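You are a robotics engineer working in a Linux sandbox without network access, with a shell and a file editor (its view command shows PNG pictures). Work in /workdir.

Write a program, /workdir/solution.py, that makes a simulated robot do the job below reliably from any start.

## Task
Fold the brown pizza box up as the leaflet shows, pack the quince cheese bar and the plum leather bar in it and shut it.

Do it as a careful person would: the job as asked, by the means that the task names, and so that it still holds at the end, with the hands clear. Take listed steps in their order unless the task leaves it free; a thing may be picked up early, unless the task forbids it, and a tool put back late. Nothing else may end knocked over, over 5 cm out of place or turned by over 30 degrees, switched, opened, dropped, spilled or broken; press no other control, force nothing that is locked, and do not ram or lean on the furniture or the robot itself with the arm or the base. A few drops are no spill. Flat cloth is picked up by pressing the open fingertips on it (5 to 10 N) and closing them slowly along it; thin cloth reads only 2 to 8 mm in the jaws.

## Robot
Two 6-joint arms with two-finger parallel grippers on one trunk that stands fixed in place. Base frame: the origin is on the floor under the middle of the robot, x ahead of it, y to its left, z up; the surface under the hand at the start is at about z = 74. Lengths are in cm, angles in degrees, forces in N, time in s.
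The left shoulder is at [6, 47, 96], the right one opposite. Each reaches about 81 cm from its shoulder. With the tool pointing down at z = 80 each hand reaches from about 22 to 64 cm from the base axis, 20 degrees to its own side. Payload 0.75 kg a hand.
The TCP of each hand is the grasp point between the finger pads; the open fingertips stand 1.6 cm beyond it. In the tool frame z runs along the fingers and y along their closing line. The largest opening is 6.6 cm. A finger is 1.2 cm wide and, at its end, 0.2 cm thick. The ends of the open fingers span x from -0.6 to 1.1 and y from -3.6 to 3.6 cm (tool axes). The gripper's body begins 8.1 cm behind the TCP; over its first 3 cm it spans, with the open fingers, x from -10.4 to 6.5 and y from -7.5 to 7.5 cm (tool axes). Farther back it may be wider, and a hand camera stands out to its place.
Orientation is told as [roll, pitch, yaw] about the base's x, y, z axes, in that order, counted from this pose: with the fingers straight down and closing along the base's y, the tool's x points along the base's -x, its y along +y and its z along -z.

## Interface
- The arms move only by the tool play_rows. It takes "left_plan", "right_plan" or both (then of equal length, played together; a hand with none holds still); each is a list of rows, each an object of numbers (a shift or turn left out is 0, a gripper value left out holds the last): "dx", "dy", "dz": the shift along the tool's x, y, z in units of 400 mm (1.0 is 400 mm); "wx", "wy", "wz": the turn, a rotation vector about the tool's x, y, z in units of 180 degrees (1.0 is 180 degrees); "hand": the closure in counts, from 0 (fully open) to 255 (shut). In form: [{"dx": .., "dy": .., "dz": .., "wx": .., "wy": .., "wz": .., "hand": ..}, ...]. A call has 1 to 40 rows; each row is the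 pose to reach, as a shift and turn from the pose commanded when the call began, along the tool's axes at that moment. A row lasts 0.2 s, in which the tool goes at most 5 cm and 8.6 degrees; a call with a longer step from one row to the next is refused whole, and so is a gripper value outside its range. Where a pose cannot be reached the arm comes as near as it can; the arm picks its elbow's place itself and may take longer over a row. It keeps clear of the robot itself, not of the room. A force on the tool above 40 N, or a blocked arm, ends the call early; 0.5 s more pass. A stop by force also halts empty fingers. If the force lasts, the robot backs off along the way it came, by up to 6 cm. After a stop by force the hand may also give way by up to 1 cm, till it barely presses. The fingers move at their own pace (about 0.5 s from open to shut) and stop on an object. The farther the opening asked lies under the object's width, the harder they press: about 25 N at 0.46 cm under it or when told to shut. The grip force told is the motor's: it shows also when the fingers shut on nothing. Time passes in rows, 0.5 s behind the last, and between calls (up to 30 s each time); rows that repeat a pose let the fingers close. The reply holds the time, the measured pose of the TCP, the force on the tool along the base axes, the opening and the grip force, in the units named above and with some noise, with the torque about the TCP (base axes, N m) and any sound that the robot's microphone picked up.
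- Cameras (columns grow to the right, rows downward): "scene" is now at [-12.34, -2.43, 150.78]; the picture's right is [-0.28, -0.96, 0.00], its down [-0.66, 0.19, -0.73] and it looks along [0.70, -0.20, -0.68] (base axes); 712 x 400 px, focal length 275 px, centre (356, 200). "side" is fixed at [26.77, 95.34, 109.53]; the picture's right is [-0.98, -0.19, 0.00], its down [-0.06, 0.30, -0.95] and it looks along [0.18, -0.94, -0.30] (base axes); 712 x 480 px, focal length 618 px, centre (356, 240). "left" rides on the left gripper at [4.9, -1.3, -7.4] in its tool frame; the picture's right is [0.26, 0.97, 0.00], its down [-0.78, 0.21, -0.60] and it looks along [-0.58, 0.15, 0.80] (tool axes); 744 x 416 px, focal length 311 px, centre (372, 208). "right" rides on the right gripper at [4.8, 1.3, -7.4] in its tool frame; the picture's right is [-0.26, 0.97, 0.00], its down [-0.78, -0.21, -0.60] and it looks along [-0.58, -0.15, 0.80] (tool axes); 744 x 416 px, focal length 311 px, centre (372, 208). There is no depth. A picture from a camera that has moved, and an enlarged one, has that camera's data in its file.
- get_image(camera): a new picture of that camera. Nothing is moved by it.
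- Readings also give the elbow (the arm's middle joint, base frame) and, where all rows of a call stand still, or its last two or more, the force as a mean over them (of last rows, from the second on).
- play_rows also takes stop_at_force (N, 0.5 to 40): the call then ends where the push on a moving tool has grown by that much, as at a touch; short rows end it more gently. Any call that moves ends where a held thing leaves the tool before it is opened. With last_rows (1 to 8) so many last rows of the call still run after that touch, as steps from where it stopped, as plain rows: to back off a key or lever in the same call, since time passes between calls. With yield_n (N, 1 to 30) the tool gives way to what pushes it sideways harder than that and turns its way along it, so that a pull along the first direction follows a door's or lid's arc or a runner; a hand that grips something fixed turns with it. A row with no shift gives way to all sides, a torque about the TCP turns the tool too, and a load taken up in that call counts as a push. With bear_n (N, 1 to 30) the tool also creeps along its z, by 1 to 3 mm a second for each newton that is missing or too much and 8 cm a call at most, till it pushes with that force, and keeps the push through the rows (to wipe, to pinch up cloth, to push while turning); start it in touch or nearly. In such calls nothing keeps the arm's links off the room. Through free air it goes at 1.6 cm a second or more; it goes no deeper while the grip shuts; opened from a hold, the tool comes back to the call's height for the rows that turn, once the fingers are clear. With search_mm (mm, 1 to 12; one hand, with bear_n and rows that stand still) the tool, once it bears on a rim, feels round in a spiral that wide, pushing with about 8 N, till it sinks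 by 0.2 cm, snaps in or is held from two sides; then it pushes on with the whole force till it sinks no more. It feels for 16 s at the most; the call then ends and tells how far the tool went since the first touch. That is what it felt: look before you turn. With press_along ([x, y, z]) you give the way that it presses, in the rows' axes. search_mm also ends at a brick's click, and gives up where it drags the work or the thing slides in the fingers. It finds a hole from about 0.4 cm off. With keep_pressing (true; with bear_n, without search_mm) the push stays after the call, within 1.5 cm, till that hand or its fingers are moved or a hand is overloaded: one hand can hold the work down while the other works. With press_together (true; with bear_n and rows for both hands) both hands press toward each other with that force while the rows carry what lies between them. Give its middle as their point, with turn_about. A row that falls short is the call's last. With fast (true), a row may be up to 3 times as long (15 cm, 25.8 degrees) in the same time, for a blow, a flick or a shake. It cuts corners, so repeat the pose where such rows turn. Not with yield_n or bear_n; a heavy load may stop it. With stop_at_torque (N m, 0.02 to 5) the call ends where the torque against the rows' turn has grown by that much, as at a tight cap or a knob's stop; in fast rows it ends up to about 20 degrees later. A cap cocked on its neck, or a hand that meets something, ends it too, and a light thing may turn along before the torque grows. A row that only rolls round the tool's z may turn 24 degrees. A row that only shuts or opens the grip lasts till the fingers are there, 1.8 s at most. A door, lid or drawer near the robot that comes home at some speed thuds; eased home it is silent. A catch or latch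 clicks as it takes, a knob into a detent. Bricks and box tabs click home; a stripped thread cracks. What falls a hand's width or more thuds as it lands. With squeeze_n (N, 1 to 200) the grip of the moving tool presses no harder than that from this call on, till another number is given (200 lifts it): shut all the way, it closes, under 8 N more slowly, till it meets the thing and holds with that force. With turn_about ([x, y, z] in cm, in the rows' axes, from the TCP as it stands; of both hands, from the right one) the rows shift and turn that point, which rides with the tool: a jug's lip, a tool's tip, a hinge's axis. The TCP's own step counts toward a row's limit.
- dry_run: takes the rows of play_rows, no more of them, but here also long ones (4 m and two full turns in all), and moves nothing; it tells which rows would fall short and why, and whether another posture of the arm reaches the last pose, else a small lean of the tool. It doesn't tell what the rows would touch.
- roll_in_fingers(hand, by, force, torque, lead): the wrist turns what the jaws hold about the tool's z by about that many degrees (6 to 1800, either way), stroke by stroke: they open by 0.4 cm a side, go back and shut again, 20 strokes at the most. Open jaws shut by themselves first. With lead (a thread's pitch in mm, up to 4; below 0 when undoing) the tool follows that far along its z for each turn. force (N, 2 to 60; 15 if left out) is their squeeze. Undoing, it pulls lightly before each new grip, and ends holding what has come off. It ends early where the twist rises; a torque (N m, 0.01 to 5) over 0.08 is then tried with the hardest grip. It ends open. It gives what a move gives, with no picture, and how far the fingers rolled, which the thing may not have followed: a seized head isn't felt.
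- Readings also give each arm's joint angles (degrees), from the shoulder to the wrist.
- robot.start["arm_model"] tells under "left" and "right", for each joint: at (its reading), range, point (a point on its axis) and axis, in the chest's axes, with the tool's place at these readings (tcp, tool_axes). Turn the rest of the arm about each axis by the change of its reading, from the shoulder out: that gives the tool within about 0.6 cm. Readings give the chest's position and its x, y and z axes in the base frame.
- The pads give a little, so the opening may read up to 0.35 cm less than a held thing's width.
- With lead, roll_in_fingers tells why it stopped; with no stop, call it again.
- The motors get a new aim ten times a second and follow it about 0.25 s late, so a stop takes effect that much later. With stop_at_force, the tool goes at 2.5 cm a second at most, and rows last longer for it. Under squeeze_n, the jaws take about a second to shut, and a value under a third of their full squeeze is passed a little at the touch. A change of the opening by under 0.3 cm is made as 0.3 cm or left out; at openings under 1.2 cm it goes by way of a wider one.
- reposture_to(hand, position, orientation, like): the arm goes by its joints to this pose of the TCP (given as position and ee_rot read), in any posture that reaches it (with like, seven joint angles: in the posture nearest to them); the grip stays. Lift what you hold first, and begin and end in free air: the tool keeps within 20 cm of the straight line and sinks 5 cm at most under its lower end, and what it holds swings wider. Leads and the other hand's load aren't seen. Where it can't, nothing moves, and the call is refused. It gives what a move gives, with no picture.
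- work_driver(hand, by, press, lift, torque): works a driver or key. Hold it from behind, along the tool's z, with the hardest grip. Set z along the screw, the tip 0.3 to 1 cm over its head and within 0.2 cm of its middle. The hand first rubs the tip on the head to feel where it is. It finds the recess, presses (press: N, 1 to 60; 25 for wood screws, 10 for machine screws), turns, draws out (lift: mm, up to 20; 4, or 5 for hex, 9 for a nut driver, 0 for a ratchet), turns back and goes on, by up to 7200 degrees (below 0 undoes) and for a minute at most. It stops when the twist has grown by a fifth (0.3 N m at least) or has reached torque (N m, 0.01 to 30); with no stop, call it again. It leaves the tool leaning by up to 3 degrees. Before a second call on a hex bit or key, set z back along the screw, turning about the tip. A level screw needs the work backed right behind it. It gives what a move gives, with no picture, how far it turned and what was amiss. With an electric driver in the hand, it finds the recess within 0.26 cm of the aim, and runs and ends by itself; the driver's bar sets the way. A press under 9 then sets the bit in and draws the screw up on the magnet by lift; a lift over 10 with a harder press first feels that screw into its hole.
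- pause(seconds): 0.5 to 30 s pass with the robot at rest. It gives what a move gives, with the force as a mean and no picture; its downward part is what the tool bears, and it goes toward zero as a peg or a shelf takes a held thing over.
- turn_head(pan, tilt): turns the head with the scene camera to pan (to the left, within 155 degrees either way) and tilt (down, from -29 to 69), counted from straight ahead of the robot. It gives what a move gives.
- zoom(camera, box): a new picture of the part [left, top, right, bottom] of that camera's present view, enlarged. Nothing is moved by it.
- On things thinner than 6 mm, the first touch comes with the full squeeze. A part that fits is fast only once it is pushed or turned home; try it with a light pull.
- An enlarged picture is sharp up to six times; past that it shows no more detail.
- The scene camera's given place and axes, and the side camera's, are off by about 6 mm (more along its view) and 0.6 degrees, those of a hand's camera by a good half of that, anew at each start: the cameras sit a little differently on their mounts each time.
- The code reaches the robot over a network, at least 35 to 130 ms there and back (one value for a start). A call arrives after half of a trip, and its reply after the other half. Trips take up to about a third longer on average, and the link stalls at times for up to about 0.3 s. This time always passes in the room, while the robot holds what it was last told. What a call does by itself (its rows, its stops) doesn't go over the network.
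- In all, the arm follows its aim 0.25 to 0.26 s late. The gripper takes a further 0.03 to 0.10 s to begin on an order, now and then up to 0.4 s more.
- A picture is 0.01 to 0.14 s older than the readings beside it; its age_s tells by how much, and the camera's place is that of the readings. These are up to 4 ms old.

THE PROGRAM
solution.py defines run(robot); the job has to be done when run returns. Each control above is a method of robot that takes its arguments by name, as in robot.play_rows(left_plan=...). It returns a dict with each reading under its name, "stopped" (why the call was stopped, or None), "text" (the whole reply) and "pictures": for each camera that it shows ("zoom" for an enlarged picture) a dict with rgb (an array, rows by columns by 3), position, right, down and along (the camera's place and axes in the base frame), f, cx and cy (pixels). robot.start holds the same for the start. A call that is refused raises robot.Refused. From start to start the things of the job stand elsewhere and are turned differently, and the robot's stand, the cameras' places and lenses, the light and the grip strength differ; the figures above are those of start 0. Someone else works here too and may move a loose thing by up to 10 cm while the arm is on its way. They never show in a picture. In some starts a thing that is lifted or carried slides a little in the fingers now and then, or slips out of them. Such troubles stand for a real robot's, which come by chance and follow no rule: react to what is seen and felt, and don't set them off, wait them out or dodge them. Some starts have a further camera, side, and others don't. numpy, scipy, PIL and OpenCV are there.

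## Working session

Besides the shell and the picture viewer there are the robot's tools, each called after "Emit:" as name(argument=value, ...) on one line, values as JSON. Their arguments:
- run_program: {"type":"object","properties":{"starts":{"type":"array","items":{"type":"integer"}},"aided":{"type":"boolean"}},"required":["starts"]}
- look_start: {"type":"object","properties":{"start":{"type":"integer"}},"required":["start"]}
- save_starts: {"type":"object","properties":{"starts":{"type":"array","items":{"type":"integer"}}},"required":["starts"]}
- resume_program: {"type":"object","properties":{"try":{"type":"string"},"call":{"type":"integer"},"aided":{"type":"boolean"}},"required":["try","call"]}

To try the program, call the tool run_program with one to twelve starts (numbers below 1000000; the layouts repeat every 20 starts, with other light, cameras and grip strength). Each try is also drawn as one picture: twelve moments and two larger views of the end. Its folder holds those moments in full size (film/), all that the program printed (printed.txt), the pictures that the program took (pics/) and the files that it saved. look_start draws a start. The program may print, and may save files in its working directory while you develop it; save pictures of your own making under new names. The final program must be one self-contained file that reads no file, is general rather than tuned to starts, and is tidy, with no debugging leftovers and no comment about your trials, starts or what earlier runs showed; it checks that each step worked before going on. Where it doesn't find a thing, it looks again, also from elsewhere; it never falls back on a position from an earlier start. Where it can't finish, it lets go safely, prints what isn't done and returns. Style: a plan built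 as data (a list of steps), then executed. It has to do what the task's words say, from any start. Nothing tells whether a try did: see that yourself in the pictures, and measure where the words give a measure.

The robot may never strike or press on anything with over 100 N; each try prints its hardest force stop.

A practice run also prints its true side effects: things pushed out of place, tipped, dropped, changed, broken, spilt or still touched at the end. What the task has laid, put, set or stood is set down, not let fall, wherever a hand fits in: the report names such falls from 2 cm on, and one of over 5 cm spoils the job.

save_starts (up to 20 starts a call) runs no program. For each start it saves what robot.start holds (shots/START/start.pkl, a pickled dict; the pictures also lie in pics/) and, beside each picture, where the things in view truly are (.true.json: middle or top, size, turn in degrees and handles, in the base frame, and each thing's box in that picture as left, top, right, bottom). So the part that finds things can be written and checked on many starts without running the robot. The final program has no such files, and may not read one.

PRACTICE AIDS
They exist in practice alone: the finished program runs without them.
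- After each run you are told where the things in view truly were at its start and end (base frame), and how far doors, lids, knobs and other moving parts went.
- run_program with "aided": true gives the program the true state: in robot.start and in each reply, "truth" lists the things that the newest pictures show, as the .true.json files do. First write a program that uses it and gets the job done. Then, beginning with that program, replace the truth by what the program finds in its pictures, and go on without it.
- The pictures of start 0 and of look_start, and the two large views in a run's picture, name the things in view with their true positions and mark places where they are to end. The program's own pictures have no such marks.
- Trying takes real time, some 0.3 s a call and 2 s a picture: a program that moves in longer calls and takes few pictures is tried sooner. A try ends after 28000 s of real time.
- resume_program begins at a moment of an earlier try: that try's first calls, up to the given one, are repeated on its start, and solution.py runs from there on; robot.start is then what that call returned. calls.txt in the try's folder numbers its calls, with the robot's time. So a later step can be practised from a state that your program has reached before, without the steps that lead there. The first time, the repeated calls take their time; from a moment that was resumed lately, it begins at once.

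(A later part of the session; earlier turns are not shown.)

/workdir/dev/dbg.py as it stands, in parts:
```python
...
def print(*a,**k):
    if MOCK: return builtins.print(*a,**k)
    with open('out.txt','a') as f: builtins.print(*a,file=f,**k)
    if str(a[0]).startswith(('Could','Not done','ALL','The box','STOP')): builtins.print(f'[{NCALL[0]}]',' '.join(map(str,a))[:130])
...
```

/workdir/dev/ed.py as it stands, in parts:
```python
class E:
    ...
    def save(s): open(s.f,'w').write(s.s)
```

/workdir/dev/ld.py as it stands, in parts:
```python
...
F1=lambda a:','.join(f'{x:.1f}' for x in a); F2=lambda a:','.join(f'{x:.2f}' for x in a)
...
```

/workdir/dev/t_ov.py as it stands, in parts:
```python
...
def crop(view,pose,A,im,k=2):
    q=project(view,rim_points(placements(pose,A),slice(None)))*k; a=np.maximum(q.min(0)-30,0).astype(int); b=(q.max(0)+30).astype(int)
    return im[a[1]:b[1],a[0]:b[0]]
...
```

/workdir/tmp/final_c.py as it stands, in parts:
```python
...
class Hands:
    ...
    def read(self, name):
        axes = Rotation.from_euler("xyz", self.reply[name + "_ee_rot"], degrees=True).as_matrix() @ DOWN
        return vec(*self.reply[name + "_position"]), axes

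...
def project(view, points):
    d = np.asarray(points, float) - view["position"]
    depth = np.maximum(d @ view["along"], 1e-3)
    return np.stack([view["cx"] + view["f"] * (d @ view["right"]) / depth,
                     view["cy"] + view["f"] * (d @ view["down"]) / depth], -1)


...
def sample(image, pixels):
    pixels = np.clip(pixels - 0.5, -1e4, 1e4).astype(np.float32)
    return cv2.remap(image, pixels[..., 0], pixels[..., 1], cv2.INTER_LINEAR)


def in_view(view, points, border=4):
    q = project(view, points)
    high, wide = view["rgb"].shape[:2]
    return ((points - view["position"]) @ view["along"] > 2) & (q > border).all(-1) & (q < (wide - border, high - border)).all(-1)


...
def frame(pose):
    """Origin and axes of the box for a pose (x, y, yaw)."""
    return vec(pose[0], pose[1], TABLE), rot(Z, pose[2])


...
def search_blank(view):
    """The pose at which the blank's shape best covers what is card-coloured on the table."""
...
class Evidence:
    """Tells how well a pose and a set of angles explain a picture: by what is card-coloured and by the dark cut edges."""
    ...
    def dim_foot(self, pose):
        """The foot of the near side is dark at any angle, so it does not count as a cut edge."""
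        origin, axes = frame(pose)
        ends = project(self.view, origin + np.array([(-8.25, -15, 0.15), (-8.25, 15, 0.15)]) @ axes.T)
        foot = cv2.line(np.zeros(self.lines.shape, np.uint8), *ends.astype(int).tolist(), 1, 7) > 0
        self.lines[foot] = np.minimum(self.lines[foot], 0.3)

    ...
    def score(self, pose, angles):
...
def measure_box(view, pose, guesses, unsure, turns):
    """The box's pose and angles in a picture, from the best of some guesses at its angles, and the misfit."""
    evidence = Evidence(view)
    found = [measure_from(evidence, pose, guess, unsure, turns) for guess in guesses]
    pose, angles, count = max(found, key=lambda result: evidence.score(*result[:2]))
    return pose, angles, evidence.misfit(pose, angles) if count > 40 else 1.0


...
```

View /workdir/tmp/m159.png

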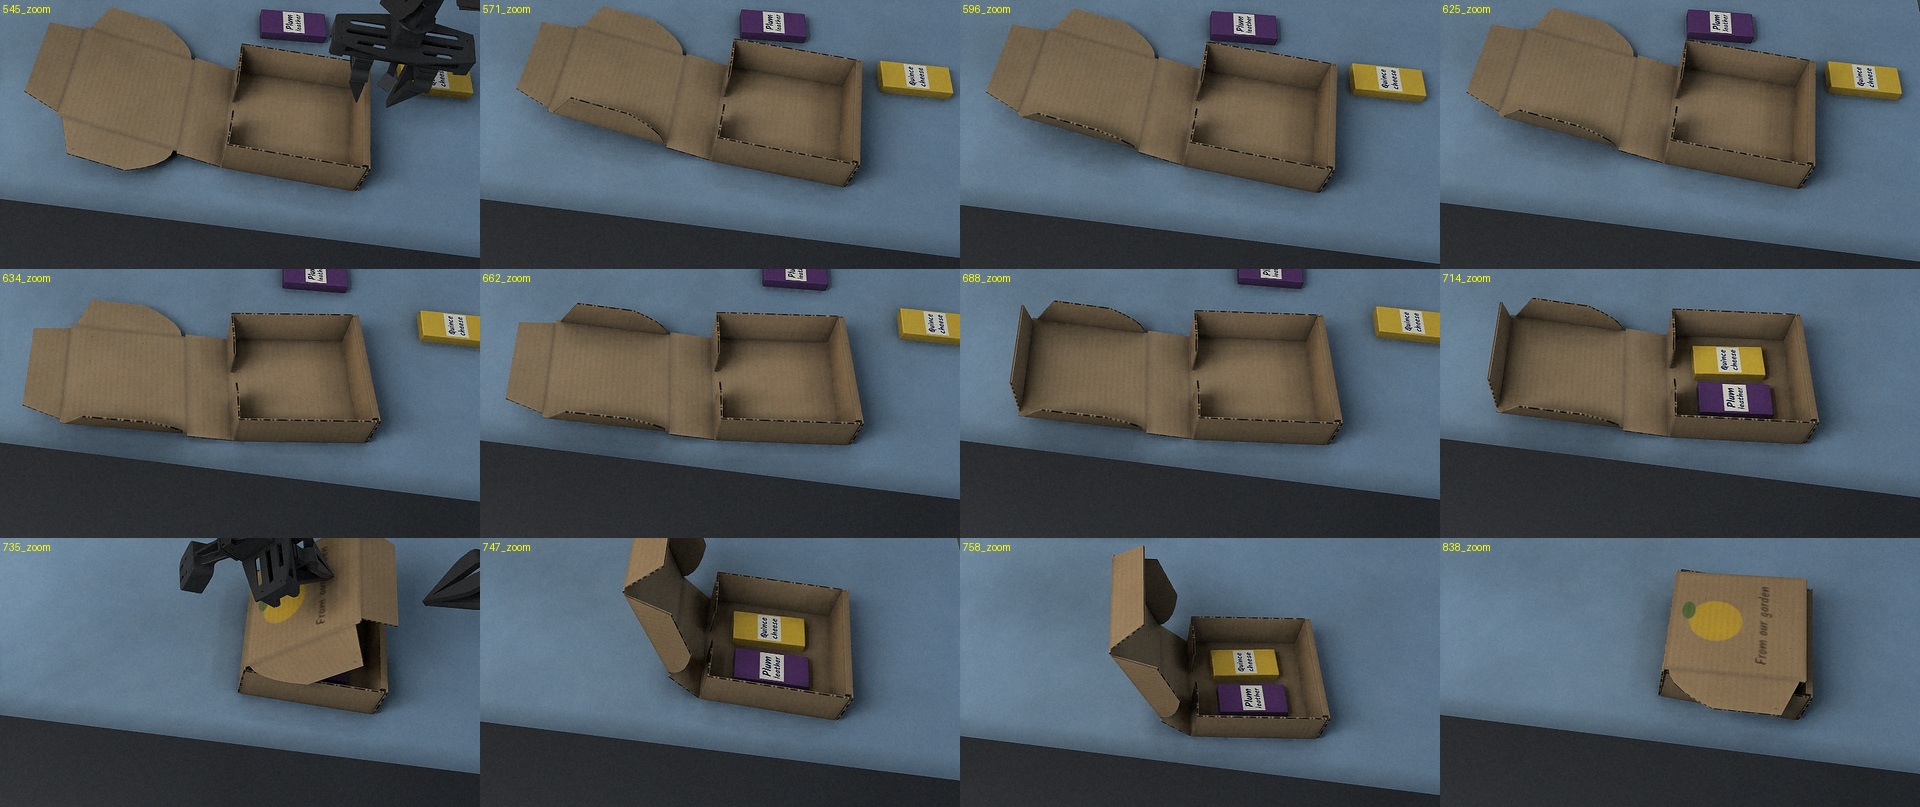

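View /workdir/tmp/m142.png

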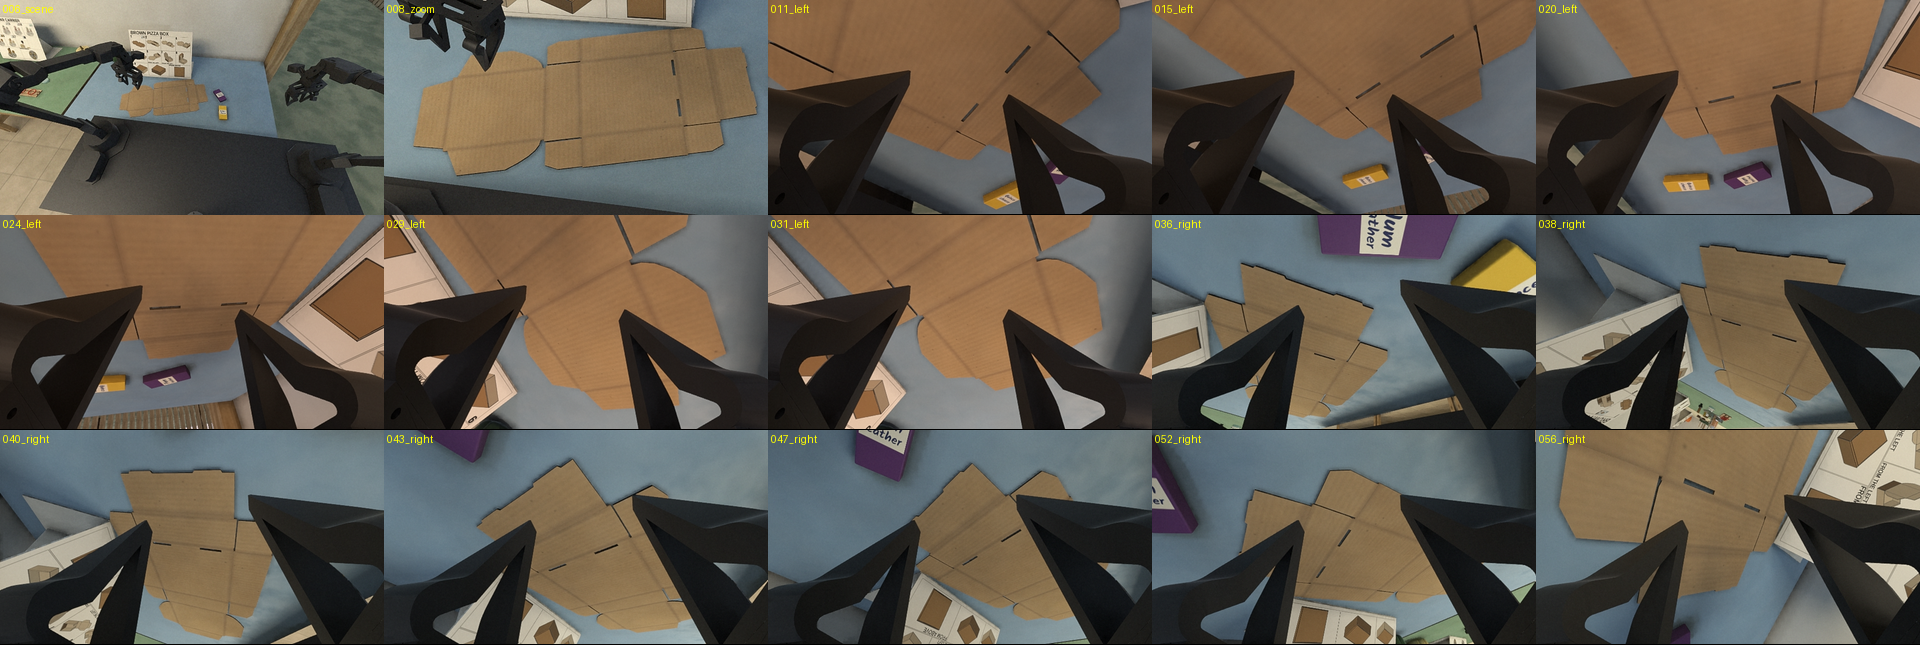

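```bash
cd /workdir && sed -n '/^def sample/,$p' dev/core.py
```

```text
def sample(image, pixels):
    pixels = np.clip(pixels - 0.5, -1e4, 1e4).astype(np.float32)
    return cv2.remap(image, pixels[..., 0], pixels[..., 1], cv2.INTER_LINEAR)


def in_view(view, points, border=4):
    q = project(view, points)
    high, wide = view["rgb"].shape[:2]
    return ((points - view["position"]) @ view["along"] > 2) & (q > border).all(-1) & (q < (wide - border, high - border)).all(-1)


def across(view, points, tangents, outward):
    """Where edge points show in a picture, and the outward normals of the edges there."""
    q = project(view, points)
    t = project(view, points + 0.05 * tangents) - q
    n = np.stack([t[:, 1], -t[:, 0]], 1) / (np.linalg.norm(t, axis=1)[:, None] + 1e-9)
    return q, n * np.sign(((project(view, points + 0.05 * outward) - q) * n).sum(1))[:, None]


def warmth(rgb):
    """Red less blue: positive on the card, negative on the table."""
    soft = cv2.GaussianBlur(rgb.astype(np.float32), (0, 0), 0.7)
    return soft[..., 0] - soft[..., 2]


def brightness(rgb):
    return cv2.GaussianBlur(rgb.astype(np.float32).mean(2), (0, 0), 0.7)


def robust_step(residual, x, prior, scale):
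    """A few Gauss-Newton steps with outliers weighted down; gives the solution and its information."""
    for _ in range(3):
        r = residual(x)
        jac = np.stack([(residual(x + e * 1e-3) - r) / 1e-3 for e in np.eye(len(x))], 1)
        w = 0.25 / (scale ** 2 + r ** 2)
        info = jac.T @ (jac * w[:, None]) + np.diag(prior ** -2.0)
        x = x - np.linalg.solve(info, jac.T @ (w * r) + x / prior ** 2)
    return x, info


# ---------------------------------------------------------------- the box
# Its frame: u across it, away from the robot; v from the front wall toward the lid.
SIDES, ENDS = {1: "far ", -1: "near "}, {-1: "front ear", 1: "back ear"}


def mirrored(half):
    return half + [(-u, v) for u, v in half[::-1]]


def panels():
    """Each panel's parent, a point and the direction of its crease, and its outline when it lies flat."""
    table = {"base": (None, (0, 0), X, mirrored([(8.15, -8.65), (8.15, 8.65)])),
             "front wall": ("base", (0, -8.65), -X, mirrored([(8.15, -14.47), (8.15, -8.65)])),
             "wall top": ("front wall", (0, -14.47), -X, mirrored([(7.85, -15.14), (7.85, -14.47)])),
             "inner wall": ("wall top", (0, -15.14), -X, mirrored([(7.55, -20.7), (7.85, -15.14)])),
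             "back wall": ("base", (0, 8.65), X, mirrored([(8.15, 8.65), (8.15, 14.48)])),
             "lid": ("back wall", (0, 14.48), X, mirrored([(7.7, 14.48), (7.7, 30.65)])),
             "lid flap": ("lid", (0, 30.65), X, mirrored([(7.2, 30.65), (6.0, 35.6)]))}
    for s, side in SIDES.items():
        def flipped(corners, end=1):
            return [(s * u, end * v) for u, v in corners[::s * end]]

        table[side + "side"] = ("base", (s * 8.15, 0), -s * Y, flipped([(8.15, -8.32), (13.93, -8.32), (13.93, 8.32), (8.15, 8.32)]))
        for end, ear in ENDS.items():
            table[side + ear] = (side + "side", (0, end * 8.32), end * X,
                                 flipped([(8.45, 8.32), (13.73, 8.32), (13.73, 12.25), (12.75, 14.26), (8.45, 14.26)], end))
        table[side + "lid wing"] = ("lid", (s * 7.7, 0), -s * Y, flipped(
            [(7.7, 15.1), (8.6, 15.3), (9.7, 15.95), (10.6, 16.95), (11.45, 18.2), (12.6, 20.4), (12.6, 28.1), (7.7, 29.9)]))
        table[side + "tab"] = ("inner wall", (0, 0), X, flipped([(2.9, -21.02), (6.0, -21.02), (6.15, -20.7), (2.75, -20.7)]))
    return {name: (parent, vec(*at, CARD / 2), axis, np.array(corners, float)) for name, (parent, at, axis, corners) in table.items()}


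PANELS = panels()


def rims():
    """Points along every panel's edges, on both faces: panel, place, direction and outward normal."""
    rows = []
    for k, (_, _, _, corners) in enumerate(PANELS.values()):
        for a, b in zip(corners, np.roll(corners, -1, 0)):
            length = np.linalg.norm(b - a)
            t = (b - a) / length
            for s in np.linspace(0.3, length - 0.3, int(length * 2)) if length > 1 else ():
                rows += [(k, *(a + t * s), z, *t, 0, t[1], -t[0], 0) for z in (0.02, CARD - 0.02)]
    rows = np.array(rows)
    return rows[:, 0].astype(int), rows[:, 1:4], rows[:, 4:7], rows[:, 7:]


RIM_PANEL, RIM_POINT, RIM_ALONG, RIM_OUT = rims()


def frame(pose):
    """Origin and axes of the box for a pose (x, y, yaw)."""
    return vec(pose[0], pose[1], TABLE), rot(Z, pose[2])


def placements(pose, angles):
    """For each panel, the shift and turn that take it from the flat blank to where it is."""
    out = {None: frame(pose)}
    for name, (parent, at, axis, _) in PANELS.items():
        origin, axes = out[parent]
        turned = axes @ rot(axis, angles[name]) if angles.get(name) else axes
        out[name] = origin + (axes - turned) @ at, turned
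    return np.array([out[name][0] for name in PANELS]), np.array([out[name][1] for name in PANELS])


def rim_points(placement, chosen):
    origins, axes = (part[RIM_PANEL[chosen]] for part in placement)
    return origins + np.einsum("nij,nj->ni", axes, RIM_POINT[chosen])


def depth_of_card(view, placement, pixels):
    """How far along its view the camera meets the box at these pixels; infinite where it doesn't."""
    rays = np.c_[(pixels - (view["cx"], view["cy"])) / view["f"], np.ones(len(pixels))] @ axes_of(view).T
    depth = np.full(len(pixels), np.inf)
    for origin, axes, (_, _, _, corners) in zip(*placement, PANELS.values()):
        edges = np.roll(corners, -1, 0) - corners
        normals = np.r_[np.c_[edges[:, 1], -edges[:, 0], 0 * edges[:, 0]], [Z, -Z]]
        room = np.r_[(normals[:-2, :2] * corners).sum(1), CARD, 0] - normals @ axes.T @ (view["position"] - origin)
        rate = rays @ axes @ normals.T + 1e-12
        enter, leave = np.where(rate < 0, room / rate, 0).max(1), np.where(rate > 0, room / rate, np.inf).min(1)
        depth = np.where(enter < leave, np.minimum(depth, enter), depth)
    return depth


def silhouette(view, placement):
    """The rim points that border on what lies behind the box, with their pixels and outward normals."""
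    points = rim_points(placement, slice(None))
    chosen = np.flatnonzero(in_view(view, points))
    points = points[chosen]
    q = project(view, points)
    t = project(view, points + 0.05 * np.einsum("nij,nj->ni", placement[1][RIM_PANEL[chosen]], RIM_ALONG[chosen])) - q
    n = np.c_[t[:, 1], -t[:, 0]] / (np.linalg.norm(t, axis=1)[:, None] + 1e-9)
    step = n * (view["f"] / ((points - view["position"]) @ view["along"]))[:, None]
    bare = [np.isinf(depth_of_card(view, placement, q + step * far)) for far in (0.05, 0.5, -0.05, -0.5)]
    sign = (bare[0] & bare[1]) * 1.0 - (bare[2] & bare[3])
    return chosen[sign != 0], q[sign != 0], (n * sign[:, None])[sign != 0]


def fit_outline(view, pose, angles, camera_prior, pose_prior, reaches, loose=()):
    """Fits the camera's error, the box's pose and the angles of loose panels to the card's outline in a picture."""
    warm, x = warmth(view["rgb"]), np.zeros(9 + len(loose))
    prior = np.r_[camera_prior, pose_prior, [8.0] * len(loose)]

    def box(y):
        return placements(pose + y[6:9], dict(angles, **{name: angles.get(name, 0) + a for name, a in zip(loose, y[9:])}))

    for reach in reaches:
        chosen, q, n = silhouette(shifted(view, x), box(x))
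        if len(chosen) < 10:
            return x, np.diag(prior ** -2.0), 0
        s = np.arange(-reach - 5, reach + 6)
        line = sample(warm, q[:, None] + n[:, None] * s[None, :, None])
        k = np.arange(5, len(s) - 6)
        edge = (line[:, k] > 0) & (line[:, k + 1] <= 0) & (line[:, k - 5] > 12) & (line[:, k + 5] < -10)
        d = np.where(edge, s[k] + line[:, k] / np.maximum(line[:, k] - line[:, k + 1], 1e-3), 1e3)
        d = d[np.arange(len(d)), np.abs(d).argmin(1)]
        found = d < 900
        chosen, n, target = chosen[found], n[found], (q + n * d[:, None])[found]

        def residual(y):
            return ((project(shifted(view, y), rim_points(box(y), chosen)) - target) * n).sum(1)

        x, info = robust_step(residual, x, prior, max(reach / 5, 0.6))
    return x, info, int((np.abs(residual(x)) < 1.5).sum())


def search_blank(view):
    """The pose at which the blank's shape best covers what is card-coloured on the table."""
    xs, ys = np.arange(-15.0, 100.0, 0.5), np.arange(-60.0, 85.0, 0.5)
    grid = np.stack(np.meshgrid(xs, ys, [TABLE], indexing="ij"), -1)[:, :, 0]
    card = np.clip(sample(warmth(view["rgb"]), project(view, grid)) / 25, -1, 1)
    best = (-1.0, None)
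    for yaw in range(-180, 180, 3):
        inside = np.zeros((161, 161), np.uint8)
        for *_, corners in PANELS.values():
            cv2.fillPoly(inside, [np.round((corners @ rot(Z, yaw)[:2, :2].T)[:, ::-1] * 2 + 80).astype(np.int32)], 1)
        rim = cv2.dilate(inside, np.ones((9, 9), np.uint8)) - inside
        score = cv2.matchTemplate(card, (inside / inside.sum() - rim / rim.sum()).astype(np.float32), cv2.TM_CCORR) / 2
        i, j = np.unravel_index(score.argmax(), score.shape)
        if score[i, j] > best[0]:
            best = score[i, j], vec(xs[i + 80], ys[j + 80], yaw)
    return best[1], best[0]


# ---------------------------------------------------------------- calibration
def finger_edges():
    """Points on the outline of the open fingers as their own camera sees it, in the tool frame."""
    points, tangents, outward = [], [], []
    for s in (1, -1):
        for d in np.linspace(0.3, 2.7, 12):
            points += [(0.892 + 0.207 * d, s * (HALF_OPEN + 0.17 + 0.418 * d), 1.6 - d),
                       (-0.095 - 0.338 * d, s * (HALF_OPEN + 0.088 * d), 1.6 - d)]
            tangents += [(0.207, s * 0.418, -1), (-0.338, s * 0.088, -1)]
            outward += [(1, 0, 0), (0, -s, 0)]
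        for x in np.linspace(0.1, 0.7, 8):
            points.append((x, s * HALF_OPEN, 1.6))
            tangents.append((1, 0, 0))
            outward.append((0, -s, 0))
    return np.array(points), np.array(tangents, float), np.array(outward, float)


def fit_mount(mount, pictures):
    """Fits how a hand's camera sits on its mount to the dark outline of the fingers."""
    light = np.percentile([brightness(p["rgb"]) for p in pictures], 70, axis=0).astype(np.float32)
    logs, (points, tangents, outward) = np.log(light + 15), finger_edges()
    n0 = across(mount, points, tangents, outward)[1]
    steps = np.arange(-1.3, 1.31, 0.1)
    shifts = np.stack(np.meshgrid(steps, steps, steps[::3]), -1).reshape(-1, 3) @ axes_of(mount).T
    q = project(mount, points[None] - shifts[:, None])
    contrast = np.clip(sample(logs, q + 3 * n0) - sample(logs, q - 3 * n0), -0.5, 0.5).mean(1)
    x = np.r_[shifts[contrast.argmax()], 0, 0, 0]
    for reach in (7, 5, 3, 3):
        q, n = across(shifted(mount, x), points, tangents, outward)
        s = np.arange(-reach, reach + 0.1, 0.25)[None, :, None]
        rise = sample(light, q[:, None] + n[:, None] * (s + 0.75)) - sample(light, q[:, None] + n[:, None] * (s - 0.75))
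        target, clear = q + n * s[0, rise.argmax(1)], rise.max(1) > 8
        x, info = robust_step(lambda y: ((project(shifted(mount, y), points) - target) * n).sum(1) * clear,
                              x, vec(0.4, 0.4, 0.4, 0.35, 0.35, 0.35), 0.5)
    return x, info


def fit_arms(arms, sights, mounts, pose):
    """Fits joint errors, camera mounts and the blank's pose to where the hands' cameras saw themselves."""
    spread = np.r_[[1.5, 1.5, 1.5, 3, 3, 3], [1e-3, 0.3, 0.3, 1, 1, 1e-3], [0.4] * 6]
    origin0, axes0 = frame(pose)

    def unpack(y):
        for i, arm in enumerate(arms.values()):
            x = y[18 * i:18 * i + 18] * spread
            arm.offset, arm.flex, arm.camera = x[:6], x[6:12], shifted(arm.mount, mounts[arm.name][0] + x[12:])
        return pose + y[36:] * vec(1.2, 1.2, 0.8)

    def misses(y):
        origin, axes = frame(unpack(y))
        out = []
        for name, motors, seen, _ in sights:
            view, back = arms[name].view(motors), axes0 @ axes.T
            out.append(np.r_[origin0 + back @ (view["position"] - origin) - seen["position"], rotvec(back @ axes_of(view) @ axes_of(seen).T)])
        return out

    def residual(y):
        terms = [s[3] @ m for s, m in zip(sights, misses(y))]
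        for i, name in enumerate(arms):
            terms += [y[18 * i:18 * i + 12], np.linalg.cholesky(mounts[name][1]).T @ (y[18 * i + 12:18 * i + 18] * 0.4)]
        return np.concatenate(terms + [y[36:]])

    y = least_squares(residual, np.zeros(39), loss="soft_l1", max_nfev=15).x
    return unpack(y), np.array(misses(y))
```

```bash
cd /workdir && P=runs/112_start159/pics && python3 - <<'EOF'
from PIL import Image, ImageDraw
P='/workdir/runs/112_start159/pics/'
items=[('571',(0.05,0.25,0.55,0.75)),('596',(0.05,0.25,0.55,0.75)),('625',(0.05,0.25,0.55,0.75)),('714',(0.05,0.3,0.55,0.8)),('735',(0.4,0.22,0.9,0.72)),('746',(0.4,0.22,0.9,0.72))]
W,H=640,360; m=Image.new('RGB',(3*W,2*H))
for k,(n,b) in enumerate(items):
    im=Image.open(P+n+'_zoom.png'); w,h=im.size
    c=im.crop((b[0]*w,b[1]*h,b[2]*w,b[3]*h)).resize((W,H),Image.LANCZOS); ImageDraw.Draw(c).text((3,3),n,fill='yellow'); m.paste(c,(k%3*W,k//3*H))
m.save('/workdir/tmp/m.png'); print(im.size)
EOF
cat > tmp/col.py <<'EOF'
import sys,glob,json,os,numpy as np,pickle
from PIL import Image
sys.path.insert(0,'/workdir/tmp')
import final_c as S
from multiprocessing import Pool
def load(f):
    j=json.load(open(f[:-4]+'.json')); v={k:(np.array(x,float) if isinstance(x,list) else x) for k,x in j.items()}
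    v['rgb']=np.array(Image.open(f).convert('RGB')); return v
def one(d):
    try:
        fs=sorted(glob.glob(d+'/pics/*.png')); sc=[f for f in fs if f.endswith('scene.png')][1]
        v=load(sc); pose,score=S.search_blank(v); o,a=S.frame(pose)
        pts=o+np.array([(u,w,0.3) for u in np.arange(-7,7.1,1) for w in np.arange(-14,30,1.)])@a.T
        out=[]
        for cam in('scene','left','right'):
            cs=[]
            for f in ([sc] if cam=='scene' else [f for f in fs if f.endswith(cam+'.png')][1:11]):
                v=load(f); p=pts[S.in_view(v,pts)]
                if len(p)<20: continue
                c=S.sample(v['rgb'].astype(np.float32),S.project(v,p)[None])[0]; c=c[c.mean(1)>np.percentile(c.mean(1),50)]
                cs.append(np.median(c,0))
            cs=np.array(cs); out.append((np.median(cs,0),np.std(np.log(cs[:,0]/cs[:,2]))))
        return d,score,out
    except Exception as e: return d,None,str(e)
if __name__=='__main__':
    ds=sorted(sum([glob.glob(f'/workdir/runs/{n}_*') for n in('081','085','092','096','109','112')],[]))
    R=[r for r in Pool(6).map(one,ds) if r[1] is not None]; pickle.dump(R,open('/workdir/tmp/col.pkl','wb'))
    print(len(R),'min score',sorted((round(float(r[1]),2),r[0][-12:]) for r in R)[:4])
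    for k,cam in enumerate(('scene','left','right')):
        c=np.array([r[2][k][0] for r in R]); rb=c[:,0]/c[:,2]; gb=c[:,1]/np.sqrt(c[:,0]*c[:,2])
        print(cam,'R/B pct',np.percentile(rb,[0,5,25,50,75,95,100]).round(2),'G/sqrt',np.percentile(gb,[0,5,50,95,100]).round(3),'mean',np.percentile(c.mean(1),[0,50,100]).round(),'sd',np.percentile([r[2][k][1] for r in R],[50,100]).round(3))
        print('  reddest',[(R[i][0][-8:],round(float(rb[i]),2)) for i in np.argsort(-rb)[:4]],'bluest',[(R[i][0][-8:],round(float(rb[i]),2)) for i in np.argsort(rb)[:3]])
EOF
nproc; time OMP_NUM_THREADS=1 python3 tmp/col.py
```

```text
(712, 400)
2
72 min score [(0.55, '/096_start88'), (0.57, '/085_start48'), (0.57, '112_start148'), (0.59, '/081_start37')]
scene R/B pct [1.26 1.38 1.49 1.55 1.64 1.78 1.87] G/sqrt [1.014 1.02  1.048 1.072 1.081] mean [ 79. 113. 147.] sd [0. 0.]
  reddest [('_start65', 1.87), ('_start64', 1.8), ('start142', 1.79), ('_start79', 1.79)] bluest [('_start27', 1.26), ('_start91', 1.32), ('start133', 1.37)]
left R/B pct [1.32 1.4  1.48 1.57 1.63 1.75 2.03] G/sqrt [0.991 1.019 1.053 1.077 1.093] mean [104. 126. 157.] sd [0.006 0.012]
  reddest [('start142', 2.03), ('_start65', 1.83), ('_start52', 1.82), ('_start78', 1.75)] bluest [('_start82', 1.32), ('_start51', 1.36), ('start137', 1.36)]
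right R/B pct [1.35 1.39 1.46 1.55 1.64 1.74 1.83] G/sqrt [1.023 1.026 1.051 1.079 1.091] mean [ 92. 124. 162.] sd [0.008 0.169]
  reddest [('_start79', 1.83), ('_start65', 1.83), ('start135', 1.78), ('_start44', 1.74)] bluest [('start138', 1.35), ('_start51', 1.35), ('start137', 1.36)]
real	0m19.973s
user	0m37.648s
sys	0m0.899s
```

View /workdir/tmp/m.png

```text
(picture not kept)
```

```bash
cd /workdir && for d in runs/085_* runs/092_* runs/094_* runs/111_*; do echo -n "${d##*start}: "; awk '/== .* fold the near wing/{f=1} /== .* fold the flap/{f=0} f && (/ over l/ || / look /)' $d/out.txt | grep -o -E "over l|NLW=[-0-9]+(\([-0-9]+\))?|look" | tr '\n' ' ' | sed 's/look look/look/g; s/look //g; s/over l //g; s/NLW=//g' | cut -c1-90; echo; done | grep -v '^$'
```

```text
41: 68 57(64) 172 88(93) 88(93) 93 91(93) 
43: 68 68 172 93 94 
44: 
46: 172 57(92) 172 94(98) 94(98) 98 95(98) 
47: 172 57(93) 172 92(98) 93(98) 98 95(98) 
48: 172 57(93) 172 95(98) 94(98) 98 94(98) 
49: 172 91 90(93) 93 
51: 172 57(92) 58(92) 172 91(98) 92(98) 98 94(98) 
52: 66 58(61) 172 90(93) 93 
55: 172 91 88(91) 91 
56: 172 57(92) 172 91(97) 92(97) 97 94(97) 
57: 172 58(93) 172 92(98) 94(98) 98 
60: 172 88(93) 88(93) 89(93) 93 90(93) 
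62: 164 57(88) 160 87(91) 91 93(91) 
64: 67 60 60 59(62) 172 91 92 
65: 162 58(70) 172 95 96 
67: 172 90(95) 89(95) 95 91(95) 
70: 172 57(91) 57(91) 59(91) 172 94 93(96) 96 
73: 67 58(62) 172 87(93) 89(93) 93 91(93) 
74: 172 57(92) 58(92) 172 92(97) 92(97) 97 94(97) 
76: 172 57(92) 172 92(97) 93(97) 97 94(97) 
77: 67 61(64) 172 87(93) 88(93) 93 
78: 70 68 172 89(93) 89(93) 93 
79: 58 57 66 56(65) 56(65) 172 91 90(93) 93 
101: -4(0) -4(0) -4(0) -3(0) -3(0) -3(0) -3(0) 
108: 172 93 89(93) 89(93) 88(93) 88(93) 93 
115: 65 58(62) 172 89(93) 89(93) 93 90(93) 
133: 164 58(91) 172 98 95(98) 97 
```

```bash
cd /workdir && for d in 085_start41 085_start43 092_start64 092_start79 092_start65 092_start60 092_start74 092_start67; do echo "== $d"; awk '/== .* fold the near wing/{f=1} /== .* fold the far wing/{f=0} f && (/ over l/ || /at 128/ || /under/ || /TEXT/)' runs/$d/out.txt | sed -E 's/ (FBE|FFE|FaS|FW|IW|NBE|NFE|NS|WT)=[-0-9]+//g; s/ o[0-9.]+//g' | cut -c1-150; done; cat dev/ld.py
```

```text
== 085_start41
  [465] under l:e 0.0,0.1,-0.0 F -4,5,5 | BW=12 LF=9 @38.6,-14.4 -5 t0
  [472] at 128 l:e 0.9,0.6,-0.2 F -1,1,4 r:e 0.3,-0.6,0.0 F 4,6,23 | BW=9 LF=9 NLW=68 @40.3,-14.9 -1 t9
  [475] over l:e -0.1,0.0,-0.1 F -1,1,-5 | BW=9 LF=9 NLW=68 @40.3,-14.9 -1 t9
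  [489] under l:e 0.0,0.1,0.0 F -4,6,5 | BW=9 LF=9 NLW=64 @40.3,-14.9 -1 t2
  [496] at 128 l:e 0.3,0.1,-0.0 F -9,3,6 r:e -0.1,-0.2,0.1 F 6,10,21 | BW=9 LF=9 NLW=153 @40.3,-14.9 -1 t9
  [497] over l:e -0.1,0.3,0.1 F -12,11,25 | BW=9 LF=9 NLW=172 @40.3,-14.9 -1 t9
== 085_start43
  [505] under l:e 0.1,0.1,0.1 F -6,6,5 | BW=12 LF=8 @38.4,-14.2 -5 t1
  [512] at 128 l:e 1.0,0.5,-0.2 F -8,4,4 r:e -0.1,-0.6,0.0 F 0,2,25 | BW=10 LF=8 NLW=68 @40.0,-14.8 -1 t10
  [515] over l:e -0.3,0.3,-0.4 F -7,4,4 | BW=10 LF=8 NLW=68 @40.0,-14.8 -1 t10
  [533] under l:e -0.0,0.4,-0.3 F -5,7,4 | BW=10 LF=8 NLW=67 @40.0,-14.8 -1 t2
  [540] at 128 l:e 0.4,0.6,-0.4 F -10,4,6 r:e -0.0,-0.2,0.0 F 10,17,22 | BW=10 LF=8 NLW=158 @40.0,-14.8 -1 t10
  [542] over l:e -0.5,0.0,0.2 F -12,14,23 | BW=10 LF=8 NLW=172 @40.0,-14.8 -1 t10
== 092_start64
  [545] under l:e -0.1,0.1,0.1 F -4,6,6 | BW=13 LF=8 @38.7,-14.6 -5 t0
  [552] at 128 l:e 1.0,0.6,-0.2 F -2,2,4 r:e 0.5,-0.7,0.0 F 9,10,21 | BW=10 LF=8 NLW=67 @40.9,-15.0 0 t10
  [555] over l:e 0.0,0.1,-0.1 F -2,1,-4 | BW=10 LF=8 NLW=67 @40.9,-15.0 0 t10
  [581] under l:e -0.0,-0.1,0.1 F -6,6,5 | BW=10 LF=8 NLW=62 @38.6,-14.9 -5 t1
  [588] at 128 l:e 0.7,0.2,-0.1 F -10,4,7 r:e -0.0,-0.2,-0.0 F 10,16,20 | BW=9 LF=8 NLW=155 @38.6,-14.8 -5 t9
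  [591] over l:e -1.1,-0.0,0.0 F -10,7,17 | BW=9 LF=8 NLW=172 @38.6,-14.9 -5 t9
== 092_start79
  [516] under l:e -0.1,0.0,0.0 F -5,6,4 | BW=12 LF=7 @38.5,-14.4 -4 t0
  [523] at 128 l:e 0.8,0.8,-0.4 F -8,4,5 r:e 0.5,-0.9,-0.1 F -1,-1,24 | BW=10 LF=7 NLW=58 @40.1,-15.0 -1 t10
  [526] over l:e 0.0,0.1,-0.0 F 2,-1,-9 | BW=10 LF=7 NLW=58 @40.1,-15.0 -1 t10
  [541] under l:e 1.1,1.3,-0.3 F -10,25,14 | BW=10 L=14 LF=7 NLW=61 @41.3,-17.7 0 t0
  [548] at 128 l:e -0.2,0.2,-0.4 F -14,9,9 r:e -0.0,-0.2,-0.1 F 3,7,23 | BW=6 LF=7 NLW=111 @40.6,-15.9 -4 t6
  [550] TEXT stopped in row 8 (left hand): the force on the tool passed its limit at 40 N (the readings are from 
  [552] over l:e 0.0,0.0,0.0 F 2,0,1 | BW=5 LF=7 NLW=66 @39.8,-16.8 -14 t5
  [580] under l:e -0.2,-0.2,-0.0 F -5,6,5 | BW=5 LF=7 NLW=65 @38.3,-14.0 -4 t3
  [587] at 128 l:e 0.2,-0.1,-0.1 F -7,3,6 r:e -0.1,-0.3,-0.1 F 2,5,20 | BW=5 LF=7 NLW=155 @38.4,-14.1 -5 t5
  [588] over l:e -0.2,0.4,0.2 F -15,14,27 | BW=5 LF=7 NLW=172 @38.4,-14.1 -5 t5
== 092_start65
  [506] under l:e -0.1,0.1,-0.0 F -4,6,6 | BW=12 LF=7 @37.9,-14.8 -5 t0
  [513] at 128 l:e 0.7,0.6,-0.1 F -8,8,6 r:e 0.5,-0.7,0.2 F 4,7,23 | BW=9 LF=7 NLW=147 @39.6,-15.3 -2 t9
  [516] over l:e 0.1,0.6,0.0 F -1,11,14 | BW=9 LF=7 NLW=162 @39.6,-15.3 -2 t9
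  [517] TEXT stopped in row 8 (left hand): the held thing left 
  [535] under l:e -0.1,0.0,0.1 F -5,6,5 | BW=9 LF=7 NLW=70 @39.7,-15.9 -2 t1
  [542] at 128 l:e 0.4,0.3,-0.1 F -9,4,6 r:e -0.2,-0.2,0.2 F -1,4,22 | BW=8 LF=7 NLW=154 @39.7,-15.9 -2 t8
  [544] over l:e -0.4,0.2,0.1 F -8,11,22 | BW=8 LF=7 NLW=172 @39.7,-15.9 -2 t8
== 092_start60
  [481] under l:e 0.1,-0.0,0.1 F -4,6,5 | BW=12 LF=9 @37.7,-15.0 -5 t0
  [488] at 128 l:e 0.4,0.1,-0.1 F -7,4,6 r:e 0.5,-0.6,0.1 F 1,2,23 | BW=10 LF=9 NLW=156 @39.8,-15.3 -1 t10
  [489] over l:e 0.0,0.4,-0.0 F -8,9,17 | BW=10 LF=9 NLW=172 @39.8,-15.3 -1 t10
== 092_start74
  [485] under l:e -0.1,-0.1,-0.1 F -5,5,5 | BW=12 LF=7 @38.2,-14.1 -4 t0
  [492] at 128 l:e 0.2,0.0,-0.1 F -8,3,7 r:e 0.4,-0.7,0.1 F 1,2,22 | BW=9 LF=7 NLW=151 @40.2,-14.6 0 t9
  [493] over l:e -0.1,0.4,-0.1 F -9,9,20 | BW=9 LF=7 NLW=172 @40.2,-14.6 0 t9
  [516] under l:e -0.1,0.1,-0.1 F -6,5,5 | BW=9 LF=7 NLW=92 @37.8,-14.0 -4 t2
  [523] at 128 l:e 0.4,0.4,-0.2 F -8,3,6 r:e -0.2,-0.1,0.1 F 8,15,20 | BW=9 LF=7 NLW=160 @37.9,-14.1 -4 t9
  [525] over l:e -0.4,0.0,0.2 F -10,10,23 | BW=9 LF=7 NLW=172 @37.9,-14.1 -4 t9
== 092_start67
  [442] under l:e -0.0,-0.0,-0.1 F -6,6,6 | BW=13 LF=8 @38.8,-14.0 -4 t0
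  [449] at 128 l:e 0.4,0.2,-0.2 F -6,2,7 r:e 0.2,-0.6,0.0 F 0,-1,23 | BW=10 LF=8 NLW=146 @40.3,-14.4 0 t10
  [452] over l:e -0.4,0.3,-0.2 F -12,11,17 | BW=10 LF=8 NLW=172 @40.3,-14.4 0 t10
import pickle,sys,glob,time
exec(open('/workdir/dev/core.py').read()); exec(open('/workdir/dev/see.py').read())
np.set_printoptions(precision=2,suppress=True,linewidth=200)
F1=lambda a:','.join(f'{x:.1f}' for x in a); F2=lambda a:','.join(f'{x:.2f}' for x in a)
def load(run,kind):
    out=[]; d=f'/workdir/runs/{run}'; L=pickle.load(open(d+'/log.pkl','rb'))
    calls=[int(l.split()[0]) for l in open(d+'/calls.txt') if l.split()[-1] in('get_image','zoom')]
    files=sorted([f for f in glob.glob(d+'/pics/*.png') if not f.split('/')[-1].startswith('000')],key=lambda f:int(f.split('/')[-1].split('_')[0]))
    F=dict(zip(calls[::-1],files[::-1]))
    for e in L:
        if e['kind']==kind:
            e['run']=run
            if 'view' in e:
                if e['n'] not in F: continue
                e['view']['rgb']=cv2.imread(F[e['n']])[...,::-1].copy(); e['file']=F[e['n']]
            out.append(e)
    return out
```

```bash
cd /workdir && cat > tmp/wing.py <<'EOF'
exec(open('/workdir/dev/ld.py').read())
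W='near lid wing'
cases=[]
for run in sorted(glob.glob('/workdir/runs/085_*')+glob.glob('/workdir/runs/092_*')+glob.glob('/workdir/runs/094_*')+glob.glob('/workdir/runs/111_*')):
    for e in load(run.split('/')[-1],'look'):
        if e['truth'] and any('wing' in p for p in e['unsure']): cases.append(e)
pickle.dump(cases,open('/workdir/tmp/wingcases.pkl','wb')); print(len(cases))
k=0
for e in cases:
    if W in e['unsure'] and e['run'][-2:] in('46','47','74','70','60'):
        t=e['truth']; pose,ang,mis=measure_box(e['view'],e['pose'],[e['angles']],e['unsure'],range(-14,15,2))
        ev=Evidence(e['view']); ev.dim_foot(pose)
        prof=[ev.score(pose,{**ang,W:a}) for a in range(56,106,3)]
        print(e['run'],e['n'],sorted(e['unsure']),'err',F1(pose-t[0]),'W',round(ang[W]),t[1].get(W),'BW',round(ang['back wall']),t[1]['back wall'],'L',round(ang['lid']),t[1]['lid'],'prior BW',round(e['angles']['back wall']),'\n    ',F1(np.array(prof)-prof[0]))
EOF
time OMP_NUM_THREADS=1 python3 tmp/wing.py; cat dev/mock.py | head -60
```

```text
82
085_start46 448 ['near lid wing'] err 0.0,0.1,0.2 W 57 92.2 BW 11 10.1 L -3 -1.2 prior BW 14 
     0.0,-0.8,-0.8,-0.7,-0.7,-0.6,-0.7,-0.7,-0.7,-0.5,-0.5,0.2,4.1,0.3,0.0,-0.3,-0.4
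085_start46 476 ['near lid wing'] err 0.0,0.2,0.3 W 94 98.1 BW 11 10.1 L -3 -1.3 prior BW 11 
     0.0,-0.6,-0.6,-0.6,-0.5,-0.5,-0.5,-0.5,-0.4,-0.4,-0.3,-0.3,-0.3,-0.1,3.5,2.6,0.5
085_start47 490 ['near lid wing'] err -0.0,0.1,0.1 W 57 92.6 BW 10 9.5 L -2 -1.2 prior BW 13 
     0.0,-0.6,-0.6,-0.5,-0.4,-0.5,-0.5,-0.5,-0.5,-0.4,-0.3,0.5,4.2,0.8,0.6,-0.1,-0.3
085_start47 516 ['near lid wing'] err 0.0,0.1,0.3 W 92 98.4 BW 10 9.3 L -2 -1.3 prior BW 10 
     0.0,-0.7,-0.8,-0.8,-0.6,-0.6,-0.6,-0.6,-0.6,-0.7,-0.5,-0.5,-0.4,0.2,3.8,1.0,0.5
092_start60 494 ['near lid wing'] err 0.0,0.2,0.1 W 88 92.7 BW 11 10.3 L -2 -1.2 prior BW 13 
     0.0,-0.8,-0.9,-0.9,-0.8,-0.7,-0.8,-0.7,-0.7,-0.7,-0.7,-0.5,3.6,1.5,0.1,-0.2,-0.4
092_start60 495 ['near lid wing'] err 0.0,0.2,0.1 W 88 92.7 BW 11 10.3 L -2 -1.2 prior BW 13 
     0.0,-0.6,-0.7,-0.6,-0.6,-0.6,-0.5,-0.5,-0.5,-0.5,-0.4,-0.2,4.3,1.7,0.3,-0.1,-0.3
092_start70 482 ['near lid wing'] err 0.1,0.2,-0.1 W 57 90.8 BW 8 9.6 L 2 -1.4 prior BW 11 
     0.0,-1.0,-1.0,-1.0,-1.0,-0.9,-1.0,-0.9,-0.9,-0.9,-0.9,2.4,2.6,0.1,-0.2,-0.6,-0.6
092_start70 483 ['near lid wing'] err 0.1,0.2,-0.1 W 57 90.8 BW 8 9.6 L 2 -1.4 prior BW 11 
     0.0,-0.9,-0.9,-0.8,-0.8,-0.7,-0.8,-0.7,-0.6,-0.7,-0.7,2.8,2.8,0.4,-0.0,-0.4,-0.5
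092_start70 517 ['near lid wing'] err 0.1,0.2,0.0 W 94 96.5 BW 8 9.5 L 2 -1.3 prior BW 8 
     0.0,0.8,0.4,0.4,0.6,0.6,0.5,0.6,0.6,0.6,0.7,0.6,0.7,3.6,4.3,1.8,1.6
092_start74 498 ['near lid wing'] err -0.0,0.1,0.1 W 57 92.3 BW 10 8.9 L -2 -1.3 prior BW 13 
     0.0,-1.0,-0.9,-0.8,-0.9,-0.8,-0.7,-0.7,-0.8,-0.8,-0.7,0.6,4.3,0.2,-0.1,-0.5,-0.7
092_start74 530 ['near lid wing'] err 0.0,0.1,0.2 W 92 97.3 BW 10 8.8 L -2 -1.3 prior BW 10 
     0.0,0.7,0.3,0.4,0.5,0.4,0.5,0.6,0.6,0.5,0.6,0.7,0.8,2.6,5.0,1.8,1.7
"""Runs solution.py against a kinematic stand-in, to catch reach errors and typos."""
import sys,os,pickle,numpy as np,io,contextlib
G={}; exec(compile(open('/workdir/solution.py').read(),'solution.py','exec'),G)
from scipy.spatial.transform import Rotation as Ro
os.chdir('/workdir/tmp')
from scipy.spatial import cKDTree
def box(x0,x1,y0,y1,z0,z1,d=1.2):
    return np.stack(np.meshgrid(*[np.linspace(a,b,max(2,int((b-a)/d)+2)) for a,b in((x0,x1),(y0,y1),(z0,z1))]),-1).reshape(-1,3)
HULL=np.concatenate([box(-3.4,1.1,-7.5,7.5,-12.7,-9.7),box(-10.8,-6,-2.1,2.1,-16,-12.6),box(4.2,6.1,-2.2,2.2,-11,-9),box(-2.5,2.5,-2.5,2.5,-23,-12)])+G['TIP']
def hull(p,R,w):
    f=np.array([(x*(0.5+0.27*d),s*(w/2+k*d),-d) for s in(1,-1) for x in(1,-1) for k in(0.09,0.42) for d in np.arange(0,9,0.7)])+G['TIP']
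    return p+np.r_[HULL,f]@R.T
class Mock:
    class Refused(Exception): pass
    def __init__(s):
        s.start=pickle.load(open(f'/workdir/shots/{S}/start.pkl','rb')); s.r=dict(s.start,text='',stopped=None); s.arms={n:G['Arm'](n) for n in('left','right')}; s.cmd={}
        for n in s.arms: s.cmd[n]=(np.array(s.r[n+'_position']),Ro.from_euler('xyz',s.r[n+'_ee_rot'],degrees=True).as_matrix()@G['DOWN'])
    def put(s,n):
        a=s.arms[n]; q=a.inverse(*s.cmd[n],np.delete(s.r[n+'_joint angles'],2))
        if G['margin'](q)<0: print('MOCK:',STEP[0],'command out of reach',n,s.cmd[n][0]); return
        q=q+G['DROOP']*a.load(q); p,R=a.forward(q)
        s.r[n+'_position']=list(p); s.r[n+'_ee_rot']=list(Ro.from_matrix(R@G['DOWN'].T).as_euler('xyz',degrees=True)); s.r[n+'_joint angles']=list(np.insert(q,2,0))
    def play_rows(s,**k):
        s.n=getattr(s,'n',0)+1; worst=99
        for n in s.arms:
            o='left' if n=='right' else 'right'; tree=cKDTree(hull(*s.cmd[o],s.r[o+'_opening']))
            if n+'_plan' in k:
                p0,R0=s.cmd[n]; pp,RR=p0,R0; assert len(k[n+'_plan'])<=40
                for r in k[n+'_plan']:
                    p=p0+R0@np.array([r.get(a,0) for a in('dx','dy','dz')])*40; R=R0@Ro.from_rotvec(np.array([r.get(a,0) for a in('wx','wy','wz')])*np.pi).as_matrix()
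                    d,w=np.linalg.norm(p-pp),np.degrees(Ro.from_matrix(RR.T@R).magnitude())
                    if d>5 or w>8.6: print('MOCK: row too long',n,d,w,p)
                    pp,RR=p,R; s.cmd[n]=(p,R); s.put(n)
                    if 'hand' in r: s.r[n+'_opening']=round(6.6*(1-r['hand']/255),2)
                    b=p+np.array([(a,b,-9.6) for a,b in((-10.4,0),(6.5,0),(0,7.5),(0,-7.5))])@R.T
                    if b[:,2].min()<74.5 or (b[:,0]+.4*np.maximum(0,b[:,2]-83)).min()<17.8: print('MOCK:',STEP[0],'body low/near',n,p.round(1),b.min(0).round(1))
                    if o+'_plan' not in k and np.linalg.norm(p-s.cmd[o][0])<30: worst=min(worst,tree.query(hull(p,R,s.r[n+'_opening']))[0].min())
                    if JOB and JOB[0].room is not None and G['on_map'](JOB[0].room,b-0.2*(b[:,2:]-74)*G['X']).min()<-0.5: print('MOCK:',STEP[0],'leaflet',n,p.round(1))
                    if abs(s.r[n+'_joint angles'][5])<8: print('MOCK:',STEP[0],'wrist straight',n,p.round(1))
        if worst<1.5: print(f'MOCK: {STEP[0]} hands {worst:.1f} apart in play {s.n}')
        return dict(s.r)
    def reposture_to(s,hand,position,orientation,like):
        s.cmd[hand]=(np.array(position),Ro.from_euler('xyz',orientation,degrees=True).as_matrix()@G['DOWN']); s.r[hand+'_joint angles']=like; s.put(hand); return dict(s.r)
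    def get_image(s,camera): return dict(s.r,pictures={camera:s.start['pictures'].get(camera,s.start['pictures']['scene'])})
    def zoom(s,camera,box): return dict(s.r,pictures={'zoom':s.start['pictures'].get(camera,s.start['pictures']['scene'])})
    def pause(s,**k): return dict(s.r)
    turn_head=pause
G['MOCK']=True; STEP=['']; JOB=[]; Job=G['Job']; vec=G['vec']; rng=np.random.default_rng(int(os.environ.get('SEED',0))); JIT=float(os.environ.get('JIT',0))
class Any(float):
    def __sub__(s,o): return s
    __add__=__sub__
    def __abs__(s): return 0.0
    def __lt__(s,o): return True
    __gt__=__lt__
G['Hands'].opening=lambda h,n:Any(1)
def mark(job,step): STEP[0]=step.what[:22]; JOB[:]=[job]
G['mark']=mark
def find_box(job):
    import json,glob
    T={}
real	0m28.393s
user	0m23.925s
sys	0m0.629s
```

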